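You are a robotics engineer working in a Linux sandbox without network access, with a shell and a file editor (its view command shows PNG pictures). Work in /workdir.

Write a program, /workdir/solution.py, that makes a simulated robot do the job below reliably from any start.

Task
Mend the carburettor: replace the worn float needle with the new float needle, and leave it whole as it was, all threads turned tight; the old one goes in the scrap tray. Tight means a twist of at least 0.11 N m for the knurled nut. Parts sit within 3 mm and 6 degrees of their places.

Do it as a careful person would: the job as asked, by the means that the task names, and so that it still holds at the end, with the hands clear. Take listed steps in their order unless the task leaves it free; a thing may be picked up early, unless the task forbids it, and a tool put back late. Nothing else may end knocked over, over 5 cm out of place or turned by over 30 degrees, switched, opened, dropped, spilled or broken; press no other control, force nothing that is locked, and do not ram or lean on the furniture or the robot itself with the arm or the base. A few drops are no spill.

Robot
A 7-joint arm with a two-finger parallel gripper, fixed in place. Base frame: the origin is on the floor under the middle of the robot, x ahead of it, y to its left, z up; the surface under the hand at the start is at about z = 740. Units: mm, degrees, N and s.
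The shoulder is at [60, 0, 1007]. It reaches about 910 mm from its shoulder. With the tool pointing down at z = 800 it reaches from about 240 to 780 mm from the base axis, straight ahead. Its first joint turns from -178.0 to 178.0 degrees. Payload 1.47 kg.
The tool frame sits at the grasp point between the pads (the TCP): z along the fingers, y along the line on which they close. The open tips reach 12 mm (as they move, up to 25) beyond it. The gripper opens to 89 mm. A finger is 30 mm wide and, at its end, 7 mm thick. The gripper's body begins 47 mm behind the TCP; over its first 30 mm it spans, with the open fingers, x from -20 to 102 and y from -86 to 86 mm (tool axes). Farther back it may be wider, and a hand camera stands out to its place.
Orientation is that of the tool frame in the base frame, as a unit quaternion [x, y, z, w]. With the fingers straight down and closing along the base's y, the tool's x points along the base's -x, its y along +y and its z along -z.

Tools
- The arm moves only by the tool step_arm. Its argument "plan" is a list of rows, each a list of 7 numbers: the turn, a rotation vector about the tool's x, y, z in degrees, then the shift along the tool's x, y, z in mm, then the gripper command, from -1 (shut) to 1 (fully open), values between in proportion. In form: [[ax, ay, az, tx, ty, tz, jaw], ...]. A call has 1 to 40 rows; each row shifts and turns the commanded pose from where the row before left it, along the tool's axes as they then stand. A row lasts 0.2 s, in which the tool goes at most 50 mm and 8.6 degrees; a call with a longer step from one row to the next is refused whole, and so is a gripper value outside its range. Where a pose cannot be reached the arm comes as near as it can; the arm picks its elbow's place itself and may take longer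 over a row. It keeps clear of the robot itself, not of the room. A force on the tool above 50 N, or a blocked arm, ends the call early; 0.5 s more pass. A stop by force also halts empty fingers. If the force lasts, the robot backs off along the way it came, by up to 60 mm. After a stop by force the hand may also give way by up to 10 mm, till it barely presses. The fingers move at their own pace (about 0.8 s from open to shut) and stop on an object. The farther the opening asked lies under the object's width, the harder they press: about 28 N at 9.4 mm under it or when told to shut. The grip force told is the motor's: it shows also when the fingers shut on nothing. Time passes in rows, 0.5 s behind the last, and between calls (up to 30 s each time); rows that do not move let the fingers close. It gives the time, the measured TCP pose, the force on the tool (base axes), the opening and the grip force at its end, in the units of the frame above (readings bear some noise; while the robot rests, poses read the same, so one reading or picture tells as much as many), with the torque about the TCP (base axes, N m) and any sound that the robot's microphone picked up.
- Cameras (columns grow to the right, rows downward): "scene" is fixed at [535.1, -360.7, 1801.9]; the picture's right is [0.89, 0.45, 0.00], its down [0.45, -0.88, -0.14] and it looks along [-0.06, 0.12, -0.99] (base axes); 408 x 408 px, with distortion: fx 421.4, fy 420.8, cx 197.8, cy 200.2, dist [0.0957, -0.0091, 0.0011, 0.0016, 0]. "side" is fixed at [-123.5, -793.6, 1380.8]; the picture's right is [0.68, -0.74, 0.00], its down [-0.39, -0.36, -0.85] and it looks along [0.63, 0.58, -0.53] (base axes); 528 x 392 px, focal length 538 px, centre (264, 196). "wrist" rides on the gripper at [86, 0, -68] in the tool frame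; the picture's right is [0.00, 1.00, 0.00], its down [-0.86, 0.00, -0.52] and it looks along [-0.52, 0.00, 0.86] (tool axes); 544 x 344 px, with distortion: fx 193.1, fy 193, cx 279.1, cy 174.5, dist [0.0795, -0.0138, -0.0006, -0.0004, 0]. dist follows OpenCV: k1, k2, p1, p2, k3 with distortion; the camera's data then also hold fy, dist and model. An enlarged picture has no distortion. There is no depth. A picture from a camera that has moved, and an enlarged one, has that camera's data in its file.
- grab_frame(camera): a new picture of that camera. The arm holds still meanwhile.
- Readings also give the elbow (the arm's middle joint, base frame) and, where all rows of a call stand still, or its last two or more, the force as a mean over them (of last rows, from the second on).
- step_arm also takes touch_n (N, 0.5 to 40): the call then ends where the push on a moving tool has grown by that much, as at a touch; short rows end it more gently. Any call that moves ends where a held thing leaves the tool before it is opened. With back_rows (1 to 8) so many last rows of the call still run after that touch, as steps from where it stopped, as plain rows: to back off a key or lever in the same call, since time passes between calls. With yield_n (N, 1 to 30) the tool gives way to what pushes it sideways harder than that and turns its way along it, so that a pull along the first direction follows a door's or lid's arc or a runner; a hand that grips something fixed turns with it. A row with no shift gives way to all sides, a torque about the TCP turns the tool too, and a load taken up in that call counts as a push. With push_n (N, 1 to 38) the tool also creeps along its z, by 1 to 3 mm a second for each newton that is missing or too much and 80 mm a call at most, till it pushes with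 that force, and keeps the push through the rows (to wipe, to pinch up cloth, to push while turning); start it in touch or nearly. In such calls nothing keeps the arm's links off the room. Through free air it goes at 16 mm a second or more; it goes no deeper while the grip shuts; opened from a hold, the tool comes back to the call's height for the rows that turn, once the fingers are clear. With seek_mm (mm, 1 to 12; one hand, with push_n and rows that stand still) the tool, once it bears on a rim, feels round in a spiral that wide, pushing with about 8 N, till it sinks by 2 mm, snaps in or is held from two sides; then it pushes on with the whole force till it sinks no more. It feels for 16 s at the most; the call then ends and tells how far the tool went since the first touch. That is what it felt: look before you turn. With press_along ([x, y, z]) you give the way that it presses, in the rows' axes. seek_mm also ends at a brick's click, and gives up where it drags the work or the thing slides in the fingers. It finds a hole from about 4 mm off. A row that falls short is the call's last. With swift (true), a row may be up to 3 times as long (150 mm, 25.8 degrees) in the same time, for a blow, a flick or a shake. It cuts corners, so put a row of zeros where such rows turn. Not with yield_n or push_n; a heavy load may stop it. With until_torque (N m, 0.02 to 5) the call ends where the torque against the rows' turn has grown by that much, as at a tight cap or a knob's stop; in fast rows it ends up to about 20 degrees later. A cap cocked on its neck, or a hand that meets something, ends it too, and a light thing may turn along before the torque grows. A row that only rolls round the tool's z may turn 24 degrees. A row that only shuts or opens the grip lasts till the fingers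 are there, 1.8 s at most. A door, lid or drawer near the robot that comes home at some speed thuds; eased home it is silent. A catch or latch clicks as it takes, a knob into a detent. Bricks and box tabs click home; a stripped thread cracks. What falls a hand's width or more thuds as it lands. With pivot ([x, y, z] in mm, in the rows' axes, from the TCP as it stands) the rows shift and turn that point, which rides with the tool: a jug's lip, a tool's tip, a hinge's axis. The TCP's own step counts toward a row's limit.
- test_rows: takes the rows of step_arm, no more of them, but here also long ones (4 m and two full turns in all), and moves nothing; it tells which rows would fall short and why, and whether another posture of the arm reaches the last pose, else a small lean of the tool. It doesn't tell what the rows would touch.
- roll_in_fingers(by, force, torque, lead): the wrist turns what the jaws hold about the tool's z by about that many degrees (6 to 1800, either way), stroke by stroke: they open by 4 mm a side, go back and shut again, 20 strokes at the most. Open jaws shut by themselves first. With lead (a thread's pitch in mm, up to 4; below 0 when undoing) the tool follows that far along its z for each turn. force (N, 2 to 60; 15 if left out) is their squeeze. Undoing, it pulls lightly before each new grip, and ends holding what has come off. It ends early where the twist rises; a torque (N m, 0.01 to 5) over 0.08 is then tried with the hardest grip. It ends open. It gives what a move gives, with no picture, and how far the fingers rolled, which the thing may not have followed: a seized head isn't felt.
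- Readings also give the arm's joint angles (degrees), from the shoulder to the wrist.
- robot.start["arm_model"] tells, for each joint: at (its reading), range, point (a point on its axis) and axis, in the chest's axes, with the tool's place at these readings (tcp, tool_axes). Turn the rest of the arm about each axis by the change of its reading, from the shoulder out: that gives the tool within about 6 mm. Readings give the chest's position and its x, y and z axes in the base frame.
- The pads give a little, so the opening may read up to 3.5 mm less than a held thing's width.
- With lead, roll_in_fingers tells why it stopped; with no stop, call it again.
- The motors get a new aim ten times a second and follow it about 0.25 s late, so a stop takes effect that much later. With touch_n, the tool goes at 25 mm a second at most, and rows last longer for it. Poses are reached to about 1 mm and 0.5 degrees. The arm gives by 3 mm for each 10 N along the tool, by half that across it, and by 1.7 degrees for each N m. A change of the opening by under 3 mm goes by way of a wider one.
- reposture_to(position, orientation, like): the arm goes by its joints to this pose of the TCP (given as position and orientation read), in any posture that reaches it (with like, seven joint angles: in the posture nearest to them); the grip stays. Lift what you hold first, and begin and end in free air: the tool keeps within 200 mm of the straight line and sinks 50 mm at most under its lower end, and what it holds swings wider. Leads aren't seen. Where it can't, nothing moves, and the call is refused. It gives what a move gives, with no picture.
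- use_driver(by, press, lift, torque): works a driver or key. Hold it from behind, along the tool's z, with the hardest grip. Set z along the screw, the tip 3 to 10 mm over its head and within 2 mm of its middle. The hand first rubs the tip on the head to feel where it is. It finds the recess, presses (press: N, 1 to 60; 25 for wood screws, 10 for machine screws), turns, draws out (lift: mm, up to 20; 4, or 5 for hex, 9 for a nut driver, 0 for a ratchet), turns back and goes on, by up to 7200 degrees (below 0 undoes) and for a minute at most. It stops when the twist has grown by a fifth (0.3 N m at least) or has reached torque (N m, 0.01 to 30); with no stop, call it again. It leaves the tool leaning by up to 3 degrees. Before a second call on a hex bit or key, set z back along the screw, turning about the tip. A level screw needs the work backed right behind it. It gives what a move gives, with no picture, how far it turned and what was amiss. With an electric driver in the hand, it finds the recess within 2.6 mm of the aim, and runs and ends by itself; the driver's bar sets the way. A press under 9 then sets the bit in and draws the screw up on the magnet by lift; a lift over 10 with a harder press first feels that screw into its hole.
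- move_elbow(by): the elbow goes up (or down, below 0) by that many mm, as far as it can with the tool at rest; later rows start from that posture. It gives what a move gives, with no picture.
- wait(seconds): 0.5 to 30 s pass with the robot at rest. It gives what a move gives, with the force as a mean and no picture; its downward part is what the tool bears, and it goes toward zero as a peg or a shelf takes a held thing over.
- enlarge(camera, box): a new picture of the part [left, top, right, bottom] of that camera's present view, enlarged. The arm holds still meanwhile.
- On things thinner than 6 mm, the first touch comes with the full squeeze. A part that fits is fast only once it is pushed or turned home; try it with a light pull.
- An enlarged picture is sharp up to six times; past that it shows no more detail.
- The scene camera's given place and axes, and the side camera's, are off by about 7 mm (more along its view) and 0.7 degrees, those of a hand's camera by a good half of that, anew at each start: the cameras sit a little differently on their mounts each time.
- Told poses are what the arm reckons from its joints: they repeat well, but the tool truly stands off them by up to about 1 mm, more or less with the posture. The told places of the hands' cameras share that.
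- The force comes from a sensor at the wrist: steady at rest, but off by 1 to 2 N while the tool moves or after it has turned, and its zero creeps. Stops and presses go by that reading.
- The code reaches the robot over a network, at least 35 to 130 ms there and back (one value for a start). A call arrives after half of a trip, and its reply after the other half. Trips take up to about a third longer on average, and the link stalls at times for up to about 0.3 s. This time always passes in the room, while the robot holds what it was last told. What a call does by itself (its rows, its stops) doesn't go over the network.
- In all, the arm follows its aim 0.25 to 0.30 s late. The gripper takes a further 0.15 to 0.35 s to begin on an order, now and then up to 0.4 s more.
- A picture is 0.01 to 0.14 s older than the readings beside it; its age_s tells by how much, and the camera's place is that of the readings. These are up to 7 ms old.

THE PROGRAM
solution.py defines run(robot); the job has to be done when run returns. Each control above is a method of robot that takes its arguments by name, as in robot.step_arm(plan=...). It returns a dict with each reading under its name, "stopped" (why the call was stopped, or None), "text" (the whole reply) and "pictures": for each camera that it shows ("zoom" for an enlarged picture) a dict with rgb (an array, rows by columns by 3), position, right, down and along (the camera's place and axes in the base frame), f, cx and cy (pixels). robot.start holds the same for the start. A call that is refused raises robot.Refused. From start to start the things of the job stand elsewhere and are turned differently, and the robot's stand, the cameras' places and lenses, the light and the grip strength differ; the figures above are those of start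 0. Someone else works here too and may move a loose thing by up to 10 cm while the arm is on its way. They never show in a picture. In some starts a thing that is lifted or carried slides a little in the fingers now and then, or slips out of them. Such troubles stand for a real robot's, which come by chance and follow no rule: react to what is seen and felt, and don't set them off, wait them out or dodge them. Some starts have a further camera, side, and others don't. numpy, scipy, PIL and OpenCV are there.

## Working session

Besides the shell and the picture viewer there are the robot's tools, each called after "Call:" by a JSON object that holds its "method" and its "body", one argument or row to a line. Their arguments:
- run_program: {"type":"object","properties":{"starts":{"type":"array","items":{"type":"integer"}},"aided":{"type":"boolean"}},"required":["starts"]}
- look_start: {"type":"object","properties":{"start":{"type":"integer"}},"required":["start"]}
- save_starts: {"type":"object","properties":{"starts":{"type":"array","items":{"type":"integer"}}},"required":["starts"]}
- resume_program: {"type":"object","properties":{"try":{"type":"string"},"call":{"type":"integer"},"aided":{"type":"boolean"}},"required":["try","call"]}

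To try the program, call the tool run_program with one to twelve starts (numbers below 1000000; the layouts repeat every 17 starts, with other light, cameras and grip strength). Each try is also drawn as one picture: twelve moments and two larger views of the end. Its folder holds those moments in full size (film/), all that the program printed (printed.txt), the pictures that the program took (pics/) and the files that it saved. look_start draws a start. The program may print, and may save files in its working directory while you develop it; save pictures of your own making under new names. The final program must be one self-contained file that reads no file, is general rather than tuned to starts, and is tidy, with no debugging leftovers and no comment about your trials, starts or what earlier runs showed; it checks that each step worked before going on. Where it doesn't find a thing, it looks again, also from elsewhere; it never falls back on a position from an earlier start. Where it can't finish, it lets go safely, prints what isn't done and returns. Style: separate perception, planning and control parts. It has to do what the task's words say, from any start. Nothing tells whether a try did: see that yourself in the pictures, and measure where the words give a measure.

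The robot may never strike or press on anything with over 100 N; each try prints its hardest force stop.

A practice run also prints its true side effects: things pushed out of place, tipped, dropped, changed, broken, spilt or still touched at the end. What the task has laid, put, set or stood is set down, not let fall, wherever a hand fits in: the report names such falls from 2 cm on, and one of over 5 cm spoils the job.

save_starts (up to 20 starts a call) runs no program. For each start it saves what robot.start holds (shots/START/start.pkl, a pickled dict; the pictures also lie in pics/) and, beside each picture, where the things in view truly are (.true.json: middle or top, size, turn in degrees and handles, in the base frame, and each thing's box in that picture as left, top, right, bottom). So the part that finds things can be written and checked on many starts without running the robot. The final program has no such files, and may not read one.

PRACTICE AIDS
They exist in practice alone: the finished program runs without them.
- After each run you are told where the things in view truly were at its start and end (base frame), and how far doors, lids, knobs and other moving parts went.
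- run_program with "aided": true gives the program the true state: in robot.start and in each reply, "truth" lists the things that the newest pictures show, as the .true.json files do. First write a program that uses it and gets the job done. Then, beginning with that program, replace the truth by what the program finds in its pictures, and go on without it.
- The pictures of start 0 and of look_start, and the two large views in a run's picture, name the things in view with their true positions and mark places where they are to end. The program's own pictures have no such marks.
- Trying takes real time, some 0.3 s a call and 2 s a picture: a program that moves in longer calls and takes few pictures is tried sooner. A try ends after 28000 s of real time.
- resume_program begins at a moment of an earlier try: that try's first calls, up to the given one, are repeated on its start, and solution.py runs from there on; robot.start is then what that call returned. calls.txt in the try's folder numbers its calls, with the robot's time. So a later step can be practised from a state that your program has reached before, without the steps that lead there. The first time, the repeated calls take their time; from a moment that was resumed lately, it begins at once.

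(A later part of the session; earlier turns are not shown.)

```bash
cd /workdir && cat src/00_head.py src/10_geometry.py src/20_parts.py src/22_shapes.py src/24_things.py
```

```text
"""Replace the worn float needle of the carburettor.

The file has five parts: geometry, what is known about the parts, perception, planning, control, and
then the job itself.  Lengths are in mm and angles in degrees; a pose is a 4 x 4 matrix.
"""
from collections import namedtuple
from dataclasses import dataclass, replace
from functools import cached_property, lru_cache, partial
from itertools import chain, islice, product

import cv2
import numpy as np
from scipy.spatial import ConvexHull
from scipy.spatial.transform import Rotation


class Trouble(Exception):
    """A step could not be done."""


class Mishap(Trouble):
    """Something went wrong that a fresh look and another try may mend."""


# ======================================================================================================
# Geometry
# ======================================================================================================

def wrap(angle, period=360.0):
    return (angle + period / 2) % period - period / 2


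def rigid(rotation=np.eye(3), position=(0, 0, 0)):
    pose = np.eye(4)
    pose[:3, :3] = rotation
    pose[:3, 3] = position
    return pose


def shift(x=0.0, y=0.0, z=0.0):
    return rigid(position=(x, y, z))


def turn(axis, angle):
    return rigid(Rotation.from_euler(axis, angle, degrees=True).as_matrix())


def upright(position, yaw=0.0):
    return shift(*position) @ turn("z", yaw)


def inverse(pose):
    return rigid(pose[:3, :3].T, -pose[:3, :3].T @ pose[:3, 3])


def carry(pose, points):
    return np.asarray(points, float) @ pose[:3, :3].T + pose[:3, 3]


def place_of(pose):
    return pose[:3, 3].copy()


def bearing(vector):
    return float(np.degrees(np.arctan2(vector[1], vector[0])))


def yaw_of(pose):
    return bearing(pose[:3, 0])


def is_upright(pose):
    return pose[2, 2] > 0.9


def angle_between(one, other):
    return float(np.degrees(Rotation.from_matrix(one[:3, :3].T @ other[:3, :3]).magnitude()))


def distance(one, other):
    return float(np.linalg.norm(one[:3, 3] - other[:3, 3]))


def between(one, other, share):
    """The pose that lies this share of the way from one to the other."""
    step = inverse(one) @ other
    twist = Rotation.from_matrix(step[:3, :3]).as_rotvec()
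    return one @ rigid(Rotation.from_rotvec(share * twist).as_matrix(), share * step[:3, 3])


def hand_pose(position, yaw, tilt=0.0):
    """The tool pointing down, its camera side toward `yaw`; a positive tilt raises the camera."""
    return upright(position, yaw) @ turn("x", 180) @ turn("y", tilt)


def hand_angles(pose):
    """Yaw and tilt of a hand whose fingers close along a level line."""
    yaw = bearing(pose[:3, 1]) + 90
    return wrap(yaw), float(np.degrees(np.arctan2(pose[2, 0], -pose[2, 2])))


def box(x, y, z):
    """Corners of a box, from its range along each axis."""
    return np.array(list(product(x, y, z)), float)


def rounded(x, y, z, radius, count=6):
    """Corners of a box whose upright edges are rounded."""
    points = []
    for quarter, (cx, cy) in enumerate([(x[1], y[1]), (x[0], y[1]), (x[0], y[0]), (x[1], y[0])]):
        middle = np.radians(90 * quarter + 45)
        centre = np.array([cx, cy]) - radius * np.sign([np.cos(middle), np.sin(middle)])
        for angle in np.radians(90 * quarter + np.linspace(0, 90, count)):
            points += [[*(centre + radius * np.array([np.cos(angle), np.sin(angle)])), h] for h in z]
    return np.array(points)


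def lathed(*profile, at=(0, 0), count=32):
    """Corners of an upright round solid, from pairs of radius and height."""
    angles = np.linspace(0, 2 * np.pi, count, endpoint=False)
    return np.array([[at[0] + r * np.cos(a), at[1] + r * np.sin(a), h] for r, h in profile for a in angles])


def skin(corners, spacing):
    """Points spread over the faces of the box round these corners."""
    low, high = corners.min(0), corners.max(0)
    axes = [np.linspace(a, b, max(2, int(np.ceil((b - a) / spacing)) + 1)) for a, b in zip(low, high)]
    grid = np.stack(np.meshgrid(*axes), -1).reshape(-1, 3)
    return grid[(np.isclose(grid, low) | np.isclose(grid, high)).any(1)]


def pebble(x, y, z, radius):
    """Corners of a box with all its edges rounded."""
    rings = []
    for angle in np.radians([0, 30, 60, 90]):
        inset, rise = radius * (1 - np.cos(angle)), radius * (1 - np.sin(angle))
        rings.append(rounded((x[0] + inset, x[1] - inset), (y[0] + inset, y[1] - inset),
                             (z[0] + rise, z[1] - rise), radius - inset, 4))
    return np.vstack(rings)


# ======================================================================================================
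# The parts and the hand
# ======================================================================================================
# Each thing has its origin under its middle.  The carburettor's lies on the bench under the stud, with
# x toward its mouth; chamber and float have the same axes when they are fitted.

BENCH = 740.0
SHOULDER = np.array([60.0, 0.0, 1007.0])
FULL_OPENING = 89.0
UPRIGHT = np.eye(4)


def tip_reach(opening):
    """How far the finger tips reach beyond the TCP: they swing on 55 mm links."""
    return float(np.sqrt(55.0 ** 2 - (opening / 2 - 9.0) ** 2) - 30.0)


# What the cameras look for: convex solids and flat marks, each with a cue and a material.  A cue weighs
# the logarithms of red, green and blue so that the sum is higher inside the outline than outside; ANY
# takes every edge.  A material's tint is the logarithm of red and of blue over green, less the bench's.
WARM, RED, BLUE = (5, 0, -5), (12, -12, 0), (-5, 0, 5)
DARK, LIGHT, ANY = (-1.5, -1.5, -1.5), (1.5, 1.5, 1.5), (0, 0, 0)
BENCH_TINT = (-0.15, -0.22)
TINTS = dict(bench=(0, 0), blue=(-0.02, 0.33), grey=(0.2, 0.06), cream=(0.27, -0.19), brass=(0.39, -0.64),
             brown=(0.46, -0.18), red=(0.9, 0.1))
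Solid = namedtuple("Solid", "corners cue material facing", defaults=(None, 0))


def mark(corners, cue, facing=1, material=None):
    """A flat outline that shows only from above (facing 1) or only from below (-1)."""
    return Solid(corners, cue, material, facing)


def moved(pose, solids):
    return [solid._replace(corners=carry(pose, solid.corners)) for solid in solids]


def mirrored(solids):
    return solids + [solid._replace(corners=solid.corners * (1, -1, 1)) for solid in solids]


def against(ground, solids):
    """The solids as they show before a ground: where a colour gives no cue there, any edge has to do."""
    def stands_out(solid):
        return ground == "bench" or solid.material == "red" or ground == "grey" and solid.cue == WARM

    return [solid if solid.cue is None or stands_out(solid) else
            solid._replace(cue=ANY, material=None if solid.material == ground else solid.material) for solid in solids]


def finger_shape(opening, cue=None):
    half, tip = opening / 2, tip_reach(opening)

    def slab(width, inner, outer, start, end, radius):
        flat = rounded((-width, width), (tip - start, tip - end), (half + inner, half + outer), radius, 4)
        return flat[:, [0, 2, 1]]

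    return mirrored([Solid(slab(14.5, 0, 2.5, 33, 1.4, 2.2), cue), Solid(slab(16, 2, 6.9, 35, 0.7, 2.7), cue),
                     Solid(slab(8, 6, 13.9, 45, 10.7, 1), cue), Solid(slab(17, -2, 30, 70, 29, 1), None)])


def needle_shape(cue, body, tip):
    return [Solid(lathed((0.9, 0), (2.7, 2.8)), cue, tip),
            Solid(lathed((2.7, 2.8), (3.5, 4.4), (3.5, 16.8), (2.0, 17.7)), cue, body),
            Solid(lathed((2.0, 17.7), (2.0, 20.1)), cue, body)]


NUT_SHAPE = [Solid(lathed((10.7, 4.2), (10.7, 13.2), (10.2, 14)), WARM, "brass"),
             Solid(lathed((8.3, 0), (8.3, 4.2)), WARM, "brass"),
             mark(lathed((10.2, 14)), ANY), mark(lathed((3, 0)), DARK, -1)]
CHAMBER_TOP = [mark(rounded((-35, 35), (-29, 29), (33.1,), 7), ANY, material="grey")]
CHAMBER_SHAPE = [Solid(rounded((-35, 35), (-29, 29), (0, 33.1), 7), ANY, "grey"), *CHAMBER_TOP,
                 mark(lathed((7.5, 35)), ANY), mark(rounded((-33, 33), (-27, 27), (0,), 5.5), DARK, -1)]
FLOAT_SHAPE = mirrored([Solid(pebble((-24.7, 9), (8.1, 22.5), (0.2, 23.8), 4.3), WARM, "cream"),
                        Solid(box((6.4, 26.3), (8.1, 10), (20.6, 22.7)), WARM, "brass"),
                        Solid(box((24.3, 26.3), (8.1, 10), (8.3, 22.7)), WARM)]) + [
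    Solid(box((10.9, 21.3), (-9, 9), (21.1, 22.1)), WARM, "brass"),
    Solid(lathed((1.2, -16), (1.2, 16), at=(25.3, 8.3), count=12)[:, [0, 2, 1]], LIGHT)]
NEW_NEEDLE_SHAPE = needle_shape(RED, "grey", "red") + [mark(lathed((3.5, 16.8)), LIGHT), mark(lathed((2, 20.1)), ANY)]
WORN_NEEDLE_SHAPE = needle_shape(RED, "brown", "brown")
BODY_SHAPE = [Solid(box((-74.5, 54.7), (-40, 40), (0, 6)), BLUE, "blue"),
              Solid(box((-55.3, -50.3), (-30, 30), (5, 66)), BLUE),
              Solid(box((-50, 52), (-18, 18), (32, 68)), None, "grey"),
              Solid(rounded((-37, 37), (-31, 31), (66, 72), 7), None)]
CARB_SHAPE = BODY_SHAPE + moved(shift(z=72), CHAMBER_TOP) + moved(shift(z=107), NUT_SHAPE)

# How the hand may hold a part.  A grip has the hand's pose in the part's frame, the openings when shut and
# open, and a rank, lowest first.  A pinch is a line of the part along which the fingers can close, and the
# points of its sides that they can take.
Grip = namedtuple("Grip", "frame width gap rank", defaults=(0,))
Pinch = namedtuple("Pinch", "axis width points")


@dataclass(eq=False)
class Thing:
    name: str
    bulk: list                  # convex solids that the hand keeps clear of
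    shape: list = ()
    period: float = 180.0       # a turn about its z by this much leaves it the same; 0 if it is round
    tumbles: tuple = ()         # turns from upright after which it can also rest
    lean: float = 18.0          # how far it may lean when it is let go
    grips: tuple = ()           # for taking it off the carburettor and fitting it
    pinches: tuple = ()         # for any other move
    home: np.ndarray = None     # its place on the carburettor
    berth: tuple = (-140, -20)  # about where it is laid by: along the bench from the carburettor, far from the edge
    draw: float = 30.0          # how far it rises to come clear of that place
    posts: float = 0.0          # how high over the bench the open fingers land there
    lid: tuple = None           # a plain patch of its top: half length and width, the radius of a boss in it, height
    ledge: tuple = None         # height and material of its top, on which a loose part can lie

    @cached_property
    def corners(self):
        return np.vstack(self.bulk)

    @cached_property
    def middle(self):
        return (self.corners.min(0) + self.corners.max(0)) / 2

    @cached_property
    def radius(self):
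        return float(np.linalg.norm(self.corners - self.middle, axis=1).max())

    def resting(self, attitude):
        """Its pose on a point of a level surface when it is turned like this."""
        spin = rigid(attitude[:3, :3])
        return shift(*-carry(spin, self.middle)[:2], -carry(spin, self.corners)[:, 2].min()) @ spin

    @cached_property
    def rests(self):
        return [UPRIGHT] + [self.resting(tumble) for tumble in self.tumbles]

    def leanings(self, rest):
        """A rest, then poses on an edge from which the part settles into that rest."""
        leans = product("xy", (self.lean, -self.lean)) if self.lean else ()
        return [rest] + [self.resting(turn(axis, angle) @ rest) for axis, angle in leans]

    def twins(self, pose, step=15):
        """The poses that cannot be told from this one; a round thing's lie `step` apart."""
        return [pose @ turn("z", angle) for angle in np.arange(0, 360, self.period or step)]


def from_above(position, yaws, width, gap, rank=0):
    return [Grip(hand_pose(position, yaw), width, gap, rank) for yaw in yaws]


X, Y, Z = np.eye(3)
ON_SIDE, ON_END, ON_HEAD = turn("x", 90), turn("y", 90), turn("y", 180)

NUT = Thing("nut", [lathed((11, 0), (11, 14), count=12)], NUT_SHAPE, 0, (ON_END, ON_HEAD),
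            grips=from_above((0, 0, 27), [0], 22, 34), home=shift(z=107), berth=(-20, 90), draw=20, lid=(4, 4, 0, 14),
            pinches=[Pinch(Y, 22, [(0, 0, 9), (0, 0, 6)]), Pinch(Z, 14, [(0, 0, 7)])])
CHAMBER = Thing("chamber", [box((-35, 35), (-29, 29), (0, 33.1)), lathed((7.5, 33), (7.5, 35), count=8)],
                CHAMBER_SHAPE, 180, (ON_SIDE, ON_END, ON_HEAD),
                grips=from_above((0, 0, 29), [0, 180], 58, 74) + from_above((0, 0, 26), [90, -90], 70, 84, 1),
                home=shift(z=72), draw=60, lid=(30, 24, 13, 33.1), ledge=(33.1, "grey"),
                pinches=[Pinch(Y, 58, [(0, 0, z) for z in (17, 26, 8)]),
                         Pinch(X, 70, [(0, 0, z) for z in (17, 26, 8)])])
FLOAT = Thing("float", [box((-24.7, 26.5), (-22.5, 22.5), (0, 24))], FLOAT_SHAPE, 360,
              (ON_SIDE, turn("x", -90), ON_END, turn("y", -90), ON_HEAD),
              grips=from_above((-6, 0, 33), [0, 180], 45, 57), home=shift(z=72), berth=(-30, -70), draw=60,
              pinches=[Pinch(Y, 45, [(x, 0, 12) for x in (-7, 2, -17)]),
                       Pinch(X, 51, [(0.8, 0, 15)]), Pinch(Z, 24, [(-8, y, 12) for y in (-16, 16)])])
NEW_NEEDLE = Thing("new needle", [lathed((3.5, 0), (3.5, 20), count=12)], NEW_NEEDLE_SHAPE, 0, (ON_END,), 0,
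                   grips=from_above((8, 0, 36.5), [0], 7, 20) + from_above((8, 0, 36.5), [180], 7, 20, 1),
                   home=shift(16.1, 0, 72), posts=84,
                   pinches=[Pinch(Y, 7, [(0, 0, z) for z in (14, 10, 6)]), Pinch(Z, 20, [(0, 0, 10)])])
WORN_NEEDLE = replace(NEW_NEEDLE, name="worn needle", shape=WORN_NEEDLE_SHAPE)
NEEDLES = (NEW_NEEDLE, WORN_NEEDLE)

CARB = Thing("carburettor", [box((-75, 55), (-40, 40), (0, 6)), box((-56, -40), (-31, 31), (0, 67)),
                             box((-45, 52), (-19, 19), (30, 69)), box((-13, 13), (-13, 13), (0, 32)),
                             box((-38, 38), (-32, 32), (64, 72)), box((-33, 33), (-27, 27), (72, 78)),
                             box((11, 21), (-43, 0), (51, 62)), box((-23, -13), (-31, 0), (44, 54)),
                             lathed((5.5, 72), (5.5, 101), (3, 114), count=8), box((10, 30), (-15, 15), (72, 84))],
             CARB_SHAPE, 360, ledge=(72, "grey"))
FOOT = Thing("end of the foot plate, between its screws", [box((-9.5, 9.5), (-18, 18), (0, 6))],
             home=shift(x=-65.5), ledge=(6, "blue"))
BLOCK = Thing("needle block", [box((-35, 35), (-28, 28), (0, 20))],
              [Solid(box((-35, 35), (-28, 28), (0, 20)), RED, "brown")], ledge=(20, "brown"))
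TRAY = Thing("scrap tray", [box((47 * s, 55 * s), (-43, 43), (0, 25)) for s in (-1, 1)]
             + [box((-55, 55), (35 * s, 43 * s), (0, 25)) for s in (-1, 1)] + [box((-50, 50), (-38, 38), (0, 4))],
             [Solid(rounded((-55, 55), (-42.5, 42.5), (25,), 13), WARM, "brass")], ledge=(4, "brass"))
LEAFLET = Thing("leaflet", [np.array([[x, y, z] for x in (-210, 210) for y, z in ((-97, 0), (97, 0), (0, 266))])])
WALL = Thing("wall", [box((-2000, 2000), (0, 300), (0, 1500))])
```

```bash
cd /workdir && cat src/30_perception.py src/31_plan.py src/32_outline.py
```

```text
# ======================================================================================================
# Perception
# ======================================================================================================

class View:
    """One picture, with the pose of the camera that took it."""

    def __init__(self, picture, pose=None):
        axes = np.column_stack([picture["right"], picture["down"], picture["along"]])
        self.pose = rigid(axes, picture["position"]) if pose is None else pose
        self.rgb = np.asarray(picture["rgb"])
        self.size = np.array(self.rgb.shape[1::-1])
        self.focal = np.array([picture["f"], picture.get("fy", picture["f"])])
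        self.centre = np.array([picture["cx"], picture["cy"]]) - 0.5
        self.dist = np.array(picture.get("dist", np.zeros(5)), float)
        self.hand, self.opening = None, None

    def project(self, points):
        local = (np.asarray(points, float) - self.pose[:3, 3]) @ self.pose[:3, :3]
        depth = np.maximum(local[..., 2], 1e-3)
        x, y = np.clip(local[..., 0] / depth, -2, 2), np.clip(local[..., 1] / depth, -1.5, 1.5)
        k1, k2, p1, p2, _ = self.dist
        r2 = x * x + y * y
        radial = 1 + k1 * r2 + k2 * r2 * r2
        return self.centre + self.focal * np.stack([x * radial + 2 * p1 * x * y + p2 * (r2 + 2 * x * x),
                                                    y * radial + 2 * p2 * x * y + p1 * (r2 + 2 * y * y)], -1)

    def shows(self, pixels, border=0):
        return ((pixels >= border) & (pixels <= self.size - 1 - border)).all(-1)

    def lookup(self, image, pixels):
        """The image's values at these pixels."""
        at = np.clip(np.rint(pixels).astype(int), 0, self.size - 1)
        return image[at[..., 1], at[..., 0]]

    def mask(self, outlines, grow=0):
        """The pixels inside the convex hulls of these sets of pixels."""
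        image = np.zeros(self.size[::-1], np.uint8)
        for pixels in outlines:
            cv2.fillConvexPoly(image, cv2.convexHull(np.rint(8 * pixels).astype(np.int32)), 1, shift=3)
        return cv2.dilate(image, np.ones((2 * grow + 1,) * 2, np.uint8)) > 0

    @cached_property
    def logs(self):
        """Logarithms of the colours: light and shade add the same to all three."""
        return np.log(cv2.GaussianBlur(self.rgb.astype(np.float32), (0, 0), 0.7) + 6)

    @cached_property
    def materials(self):
        """For each pixel, how much its tint looks like each material's; the bench gives the colour cast."""
        tints = self.logs[..., ::2] - self.logs[..., 1:2]
        sample, cast = tints[::4, ::4].reshape(-1, 2), np.array(BENCH_TINT)
        for radius in (0.12, 0.09, 0.07, 0.05):
            near = sample[np.linalg.norm(sample - cast, axis=1) < radius]
            cast = (near.sum(0) + 0.02 * len(sample) * cast) / (len(near) + 0.02 * len(sample))
        gaps = np.linalg.norm(tints[:, :, None] - cast - np.array(list(TINTS.values())), axis=3)
        weights = np.exp(-gaps / 0.03) + 1e-30
        return (weights / weights.sum(2, keepdims=True)).astype(np.float32)

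    @cached_property
    def hidden(self):
        """The pixels that the hand's own fingers cover."""
        if self.hand is None:
            return self.mask([])
        outlines = [self.project(carry(self.hand, solid.corners)) for solid in finger_shape(self.opening)]
        return self.mask(outlines, 3)

    def pixels_per_mm(self, point):
        return self.focal[0] / max((point - self.pose[:3, 3]) @ self.pose[:3, 2], 1.0)


class Eyes:
    """Takes pictures, and knows how the hand camera truly sits on the hand."""

    def __init__(self, robot, arm):
        self.robot, self.arm = robot, arm
        self.first = robot.start["pictures"]
        self.mount = inverse(arm.pose) @ View(self.first["wrist"]).pose

    def view_of(self, camera, picture):
        if camera != "wrist":
            return View(picture)
        view = View(picture, self.arm.pose @ self.mount)
        view.hand, view.opening = self.arm.pose, self.arm.opening
        return view

    def picture(self, camera="wrist"):
        return self.view_of(camera, self.robot.grab_frame(camera=camera)["pictures"][camera])

    def close_up(self, point, radius, camera="wrist"):
        """An enlarged picture of what lies within `radius` of the point."""
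        whole = self.view_of(camera, self.first[camera])
        corners = whole.project(point + radius * np.vstack([whole.pose[:3, :2].T, -whole.pose[:3, :2].T]))
        half = whole.size * np.clip(((corners.max(0) - corners.min(0)) / whole.size).max(), 1 / 6, 1) / 2
        centre = np.clip(whole.project(point), half, whole.size - half)
        window = [int(round(edge)) for edge in (*(centre - half), *(centre + half))]
        return self.view_of(camera, self.robot.enlarge(camera=camera, box=window)["pictures"]["zoom"])

    def calibrate(self):
        """Finds the hand camera's true place on the hand from its pictures of the fingers."""
        sights = []
        for opening in (8, 40, 70):
            self.arm.set_opening(opening)
            view = self.close_up(carry(self.arm.pose, (5, 0, 12)), max(22, 0.36 * opening + 12))
            view.hand = None
            sights.append((view, moved(inverse(self.mount), finger_shape(self.arm.opening, DARK))))
        camera = sights[0][0].pose
        fit = fit_outline(sights, camera, (12, 12, 16, 0, 0, 0), camera[:3, :3])
        fit = fit_outline(sights, fit.pose, (1, 1, 1, 0.1, 0.1, 0.1), camera[:3, :3])
        if fit.support < 0.4:
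            raise Mishap("the fingers do not show clearly")
        self.mount = self.mount @ inverse(fit.pose) @ camera


# ---- Searching the bench, seen from straight above ---------------------------------------------------

Match = namedtuple("Match", "pose score")


def brim_height(corners):
    """The height of a solid's outline as it is seen from far above."""
    seen = (corners[:, :2] - corners[:, :2].mean(0)) * (1 + 1e-4 * corners[:, 2:])
    return corners[cv2.convexHull(seen.astype(np.float32), returnPoints=False)[:, 0], 2].mean()


class Plan:
    """A square of the bench, with the materials that some views show over each of its cells."""

    def __init__(self, views, centre, radius, cell, ground="bench"):
        ticks = np.arange(-radius, radius + cell / 2, cell)
        self.views, self.cell, self.ground = views, cell, ground
        self.grid = np.stack(np.meshgrid(centre[0] + ticks, centre[1] + ticks), -1)
        self.levels = {}

    def points(self, height):
        return np.dstack([self.grid, np.full(self.grid.shape[:2], height)])

    def layer(self, material, height):
        """How much the cells look like the material at this height; zero where no view shows them."""
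        height = round(height / self.cell) * self.cell
        if height not in self.levels:
            total, count = 0.0, 0
            for view in self.views:
                pixels = view.project(self.points(height))
                seen = (view.shows(pixels) & ~view.lookup(view.hidden, pixels))[..., None]
                total, count = total + seen * view.lookup(view.materials, pixels), count + seen
            self.levels[height] = (total / np.maximum(count, 1)).astype(np.float32)
        return self.levels[height][..., list(TINTS).index(material)]

    def stencil(self, outlines, half):
        """The cells round the origin that the outlines cover."""
        image = np.zeros((8 * half + 4,) * 2, np.uint8)
        for corners in outlines:
            cells = np.rint(8 * (4 * (corners[:, :2] / self.cell + half) + 1.5)).astype(np.int32)
            cv2.fillConvexPoly(image, cv2.convexHull(cells), 255, shift=3)
        return cv2.resize(image, (2 * half + 1,) * 2, interpolation=cv2.INTER_AREA).astype(np.float32) / 255

    def mean_under(self, stencil, layer):
        return cv2.filter2D(layer, -1, stencil / stencil.sum(), borderType=cv2.BORDER_CONSTANT)

    def likeness(self, solids, floor):
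        """For each cell, how much it looks as if the solids stood there, with free ground round them."""
        solids = sorted((solid for solid in solids if solid.material), key=lambda solid: -solid.corners[:, 2].max())
        if not solids:
            return np.zeros(self.grid.shape[:2])
        extent = max(np.abs(solid.corners[:, :2]).max() for solid in solids)
        band = int(np.ceil(np.clip(extent / 3, 4, 14) / self.cell))
        half = int(extent / self.cell) + band + 2
        brush = cv2.getStructuringElement(cv2.MORPH_ELLIPSE, (2 * band + 1,) * 2)
        covered, scores = self.stencil([], half), []
        for material in dict.fromkeys(solid.material for solid in solids):
            own = [solid.corners for solid in solids if solid.material == material]
            inside = self.stencil(own, half)
            shown = inside * (1 - covered)
            if shown.sum() > 0.2 * inside.sum():
                layer = self.layer(material, floor + brim_height(own[0]))
                scores.append(self.mean_under(shown, layer)
                              - self.mean_under(cv2.dilate(inside, brush) - inside, layer))
            covered = np.maximum(covered, inside)
        free = self.mean_under(cv2.dilate(covered, brush) - covered, self.layer(self.ground, floor))
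        return np.maximum(np.mean(scores, 0), 0) * (0.4 + 0.6 * free)

    def search(self, solids, attitudes, floor=BENCH, count=1, apart=25.0, allowed=True):
        """The places that look most like the solids in one of these attitudes, best first."""
        maps = np.array([self.likeness(moved(attitude, solids), floor) for attitude in attitudes])
        best, matches = maps.max(0) * allowed, []
        for _ in range(count):
            cell = np.unravel_index(best.argmax(), best.shape)
            attitude = attitudes[maps[:, cell[0], cell[1]].argmax()]
            matches.append(Match(shift(*self.grid[cell], floor) @ attitude, float(best[cell])))
            best = best * (np.linalg.norm(self.grid - self.grid[cell], axis=2) > apart)
        return matches

    def bench(self):
        """The bench as a strip: a pose on its middle line with y toward the wall, and its half width."""
        green = (self.layer("bench", BENCH) > 0.7).astype(np.uint8)
        cells = self.points(BENCH)[cv2.morphologyEx(green, cv2.MORPH_OPEN, np.ones((5, 5), np.uint8)) > 0]
        if not len(cells):
            raise Trouble("the bench is not to be seen")
        middle = cells.mean(0)
        frames = [upright(middle, bearing(middle) + yaw) for yaw in np.arange(-180.0, 0.0)]
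        spans = [np.percentile((cells - middle) @ frame[:3, 1], (0.2, 99.8)) for frame in frames]
        frame, span = min(zip(frames, spans), key=lambda pair: np.ptp(pair[1]))
        return frame @ shift(y=span.mean()), np.ptp(span) / 2

    def footprint(self, corners, attitudes, allowed):
        """Where a big thing stands of which only the near edges show: free bench ends at its outline."""
        half = int(np.linalg.norm(corners[:, :2], axis=1).max() / self.cell) + 5
        brush, free, maps = np.ones((7, 7), np.uint8), self.layer("bench", BENCH), []
        for attitude in attitudes:
            inside = self.stencil([carry(attitude, corners)], half)
            maps.append(self.mean_under(cv2.dilate(inside, brush) - inside, free) - self.mean_under(inside, free)
                        - self.mean_under(inside - cv2.erode(inside, brush), free))
        maps = np.array(maps) * allowed
        index, *cell = np.unravel_index(maps.argmax(), maps.shape)
        return Match(shift(*self.grid[tuple(cell)], BENCH) @ attitudes[index], float(maps.max()))


def all_round(rest=np.eye(4), step=15, span=360):
    return [turn("z", yaw) @ rest for yaw in np.arange(0, span, step)]


# ---- Fitting the outline of a known shape ------------------------------------------------------------

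Fit = namedtuple("Fit", "pose support")
MISS = Fit(None, 0.0)
Rim = namedtuple("Rim", "view points pixels normals cues weights")


def likeliest(fits):
    return max(fits, key=lambda fit: fit.support, default=MISS)


def may_cover(solid, other):
    """Whether the other solid can hide a part of this one's outline."""
    above = (solid.facing * other.corners[:, 2]).min() >= solid.facing * solid.corners[0, 2]
    return other is not solid and not other.facing and above


def rim_of(view, solids, pose, spacing=5.0):
    """Visible points on the outlines of the solids, with their pixels and outward normals."""
    placed = [carry(pose, solid.corners) for solid in solids]
    drawn = [view.project(corners) for corners in placed]
    masks = [view.mask([pixels]) for pixels in drawn]
    eye = carry(inverse(pose), place_of(view.pose))
    found = [(np.zeros((0, 3)), np.zeros((0, 2)), np.zeros((0, 2)), np.zeros((0, 3)), np.zeros((0, 1)))]
    for solid, corners, pixels in zip(solids, placed, drawn):
        towards = eye - solid.corners[0]
        if solid.cue is None or solid.facing and solid.facing * towards[2] < 0.3 * np.linalg.norm(towards):
            continue
        order = cv2.convexHull(pixels.astype(np.float32), returnPoints=False)[:, 0]
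        ring, flat = corners[np.r_[order, order[0]]], pixels[np.r_[order, order[0]]]
        edges = np.diff(flat, axis=0)
        lengths = np.linalg.norm(edges, axis=1) + 1e-9
        ends = np.cumsum(lengths)
        marks = np.linspace(0, ends[-1], int(np.clip(ends[-1] / spacing, 16, 160)), endpoint=False) + 1e-3
        edge = np.searchsorted(ends, marks)
        share = (1 - (ends[edge] - marks) / lengths[edge])[:, None]
        points = ring[edge] * (1 - share) + ring[edge + 1] * share
        at = view.project(points)
        normals = edges[edge, ::-1] * (1, -1) / lengths[edge, None]
        normals *= np.sign(((at - at.mean(0)) * normals).sum())
        seen = view.shows(at, 2) & ~view.lookup(view.hidden, at)
        for other, mask in zip(solids, masks):
            if may_cover(solid, other):
                seen &= ~view.lookup(mask, at + 1.5 * normals)
        found.append((points[seen], at[seen], normals[seen], np.tile(solid.cue, (seen.sum(), 1)),
                      np.full((seen.sum(), 1), len(marks) ** -0.5)))
    return Rim(view, *map(np.vstack, zip(*found)))


def edge_strength(rim, reach, width):
    """For each rim point and each pixel along its normal: how well an edge of its kind shows (0 to 1)."""
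    pad = int(3 * width) + 1
    offsets = np.arange(-reach - pad, reach + pad + 1)
    at = (rim.pixels[:, None] + offsets[:, None] * rim.normals[:, None]).astype(np.float32)
    colours = cv2.remap(rim.view.logs, at[..., 0], at[..., 1], cv2.INTER_LINEAR, borderMode=cv2.BORDER_REPLICATE)
    taps = np.arange(-pad, pad + 1)
    kernel = -taps * np.exp(-0.5 * (taps / width) ** 2)
    steps = cv2.filter2D(colours, -1, (2 * kernel / np.abs(kernel).sum())[None])[:, pad:-pad]
    signed = np.einsum("nmc,nc->nm", steps, rim.cues)
    unsigned = np.linalg.norm(steps + 3 * (steps - steps.mean(2, keepdims=True)), axis=2) * 3
    strength = np.maximum(np.where(rim.cues.any(1)[:, None], signed, unsigned), 0)
    return strength / (1 + strength)


def fit_outline(sights, pose, spread, axes=np.eye(3)):
    """Moves a shape till its outline lies on edges of the pictures.

    sights are pairs of a view and solids; spread is how far the pose may be off along and about the axes.
    """
    spread = np.array(spread, float)
    random = np.random.default_rng(0)
    total = np.zeros(6)

    def nudge(amounts):
        step = amounts * spread
        spin = Rotation.from_rotvec(axes @ step[3:], degrees=True).as_matrix()
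        return rigid(spin, place_of(pose) + axes @ step[:3] - spin @ place_of(pose))

    for scale in (1.0, 0.5, 0.2, 0.0, 0.0, 0.0):
        rims = [rim for rim in (rim_of(view, solids, pose) for view, solids in sights) if len(rim.points)]
        if not rims:
            return Fit(pose, 0.0)
        slopes = np.vstack([np.column_stack([
            ((rim.view.project(carry(nudge(0.01 * unit), rim.points)) - rim.pixels) * rim.normals).sum(1) / 0.01
            for unit in np.eye(6)]) for rim in rims])
        reach = int(np.clip(scale * np.linalg.norm(slopes, axis=1).max(), 4, 90))
        strength = np.vstack([edge_strength(rim, reach, max(1.0, reach / 14)) for rim in rims])
        rows = np.arange(len(slopes))
        if scale:
            step = np.zeros(6)
            for size in scale * np.array([1.0, 0.4, 0.15]):
                tries = step + np.vstack([np.zeros(6), random.uniform(-size, size, (1200, 6))]) * (spread > 0)
                columns = np.clip(np.rint(tries @ slopes.T).astype(int) + reach, 0, 2 * reach)
                scores = strength[rows, columns].mean(1) - 0.01 * ((total + tries) ** 2).sum(1)
                step = tries[scores.argmax()]
        else:
            peak = 1 + (strength * np.exp(-0.5 * (np.arange(-reach, reach + 1) / 4) ** 2))[:, 1:-1].argmax(1)
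            left, middle, right = (strength[rows, peak + k] for k in (-1, 0, 1))
            gaps = peak - reach + np.clip((right - left) / np.maximum(4 * middle - 2 * left - 2 * right, 1e-6), -1, 1)
            weighted = slopes.T * (middle ** 2 / (1 + gaps ** 2))
            step = np.linalg.solve(weighted @ slopes + 2 * np.eye(6), weighted @ gaps - 2 * total)
        pose = nudge(step) @ pose
        total += step
    weights = np.vstack([rim.weights for rim in rims])[:, 0]
    return Fit(pose, float(np.average(strength[:, reach - 1:reach + 2].max(1), weights=weights)))


def attitudes_of(thing, rest, step=15):
    """The ways in which a thing can be turned while it rests like this."""
    span = thing.period or step if abs(rest[2, 2]) > 0.9 else 360
    return all_round(rest, step, span)


def recognise(views, thing, near, floor, ground, free, radius):
    """The thing's likely poses at rest close to a point; their support counts colours and edges."""
    plan = Plan(views, near, radius + 2 * thing.radius, thing.radius / 22, ground)
    shape, allowed, matches = against(ground, thing.shape), free(plan.points(floor + 2)), []
    for rest in thing.rests:
        matches += plan.search(shape, attitudes_of(thing, rest), floor, 2, thing.radius, allowed)
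        if abs(rest[2, 2]) < 0.9:
            flipped = [thing.resting(turn("z", 180) @ match.pose) for match in matches[-2:]]
            matches += plan.search(shape, flipped, floor, 2, thing.radius, allowed)
    slack = 2 + thing.radius / 15
    for match in matches:
        if match.score > 0.15:
            fit = fit_outline([(view, shape) for view in views], match.pose, (slack, slack, 0.2, 0, 0, 10))
            yield Fit(fit.pose, (match.score + fit.support) / 2)


def confirm(views, thing, pose):
    """The thing's pose by its edges alone, where it is expected on another thing, in a list; or none."""
    lean = 3 if thing.period else 0
    fit = fit_outline([(view, against("grey", thing.shape)) for view in views], pose, (3, 3, 2, lean, lean, lean))
    return [Fit(fit.pose, fit.support + 0.1)] if fit.support > 0.42 else []


def askew(views, thing, pose):
    """The likeliest poses of a big part that lies crookedly on the carburettor, or hangs slantwise on its stud."""
    middle = shift(*thing.middle)
    sights = [(view, moved(inverse(middle), against("grey", thing.shape))) for view in views]
    starts = [shift(z=6) @ attitude for attitude in attitudes_of(thing, UPRIGHT)]
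    for heading, (out, rise, lean), yaw in product(range(0, 360, 45), ((9, 10, 17), (24, 2, 33)), (-24, 0, 24)):
        starts.append(turn("z", heading) @ shift(out, 0, rise) @ turn("y", lean) @ turn("z", yaw - heading))
    fits = [fit_outline(sights, pose @ middle @ start, (10, 10, 6, 10, 10, 12)) for start in starts]
    for rough in sorted(fits, key=lambda fit: -fit.support)[:3]:
        fit = fit_outline(sights, rough.pose, (3, 3, 3, 5, 5, 3))
        yield Fit(fit.pose @ inverse(middle), fit.support + 0.08)


def share_of(material, views, thing, pose):
    """How much of what is made of a material in a part shows that material's tint."""
    tints = []
    for view in views:
        inside = view.mask(view.project(carry(pose, solid.corners)) for solid in thing.shape
                           if solid.material == material)
        tints += list(view.materials[inside & ~view.hidden, list(TINTS).index(material)])
    return sum(tints) / max(len(tints), 1)


def is_plausible(views, thing, pose):
    """The float is cream.  Nut and chamber are plain on top; their hollow sides and the bowl are full of edges."""
    if not thing.lid:
        return thing is not FLOAT or share_of("cream", views, thing, pose) > 0.35
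    length, width, boss, top = thing.lid
    x, y = np.mgrid[-length:length + 1, -width:width + 1]
    doubt = 0.0
    for view, (height, facing) in product(views, ((top, 1), (0, -1))):
        towards = carry(inverse(pose), place_of(view.pose)) - (0, 0, height)
        if facing * towards[2] > 0.1 * np.linalg.norm(towards):
            smooth = cv2.blur(view.logs[..., :2].mean(2), (max(3, int(view.pixels_per_mm(place_of(pose)))),) * 2)
            shades = view.lookup(smooth, view.project(carry(pose, np.dstack([x, y, np.full(x.shape, height)]))))
            slopes = np.hypot(*np.gradient(shades))
            doubt += facing * ((slopes[np.hypot(x, y) >= boss] > 0.035).mean() - 0.22)
    return doubt <= 0


def is_seat_filled(views, seat):
    """Whether a needle stands in the seat: its head then hides a part of the seat's brass ring."""
    steps = []
    for view in views:
        ring = view.project(carry(seat, lathed((4.6, 8), count=48)))
        warmth = view.lookup(view.logs[..., 1] - view.logs[..., 2], ring)
        hidden, near = (view.lookup(view.mask([view.project(carry(seat, lathed((radius, 12), (radius, 17))))]), ring)
                        for radius in (2.7, 4.5))
        if hidden.any() and not near.all():
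            steps.append(np.median(warmth[~near]) - np.median(warmth[hidden]))
    return bool(steps) and np.mean(steps) > 0.22


def slide_in_hand(view, thing, pose):
    """How far a held part has slid between the pads from where it should be, in the tool's axes."""
    fit = fit_outline([(view, thing.shape)], pose, (8, 0, 8, 0, 0, 0), view.hand[:3, :3])
    return (place_of(fit.pose) - place_of(pose)) @ view.hand[:3, :3] * (fit.support > 0.3)


def tip_astray(view, pose):
    """How far the new needle's red tip shows from where it would at this pose."""
    tip, body = (view.mask([view.project(carry(pose, solid.corners))]) for solid in NEW_NEEDLE.shape[:2])
    red = ((view.materials[..., list(TINTS).index("red")] > 0.5) & ~view.hidden).astype(np.uint8)
    expected, seen = np.argwhere(tip & ~body), np.argwhere(cv2.morphologyEx(red, cv2.MORPH_OPEN, np.ones((3, 3))))
    if not len(seen) or not len(expected):
        return np.inf
    return float(abs(np.median(seen[:, 0]) - np.median(expected[:, 0]))) / view.pixels_per_mm(place_of(pose))


def way_round(thing, pose, last):
    """Of the poses that look like this one, the one that comes of the last by sliding, or by rolling on its way."""
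    way = turn("z", bearing(place_of(pose) - place_of(last)))
    rolls = [way @ turn("y", angle) @ inverse(way) @ last for angle in (0, 90, 180, 270)]
    rolled = max(rolls, key=lambda roll: round(3 * roll[:3, 2] @ pose[:3, 2]))
    return min(thing.twins(pose, 360), key=lambda twin: angle_between(twin, rolled))
```

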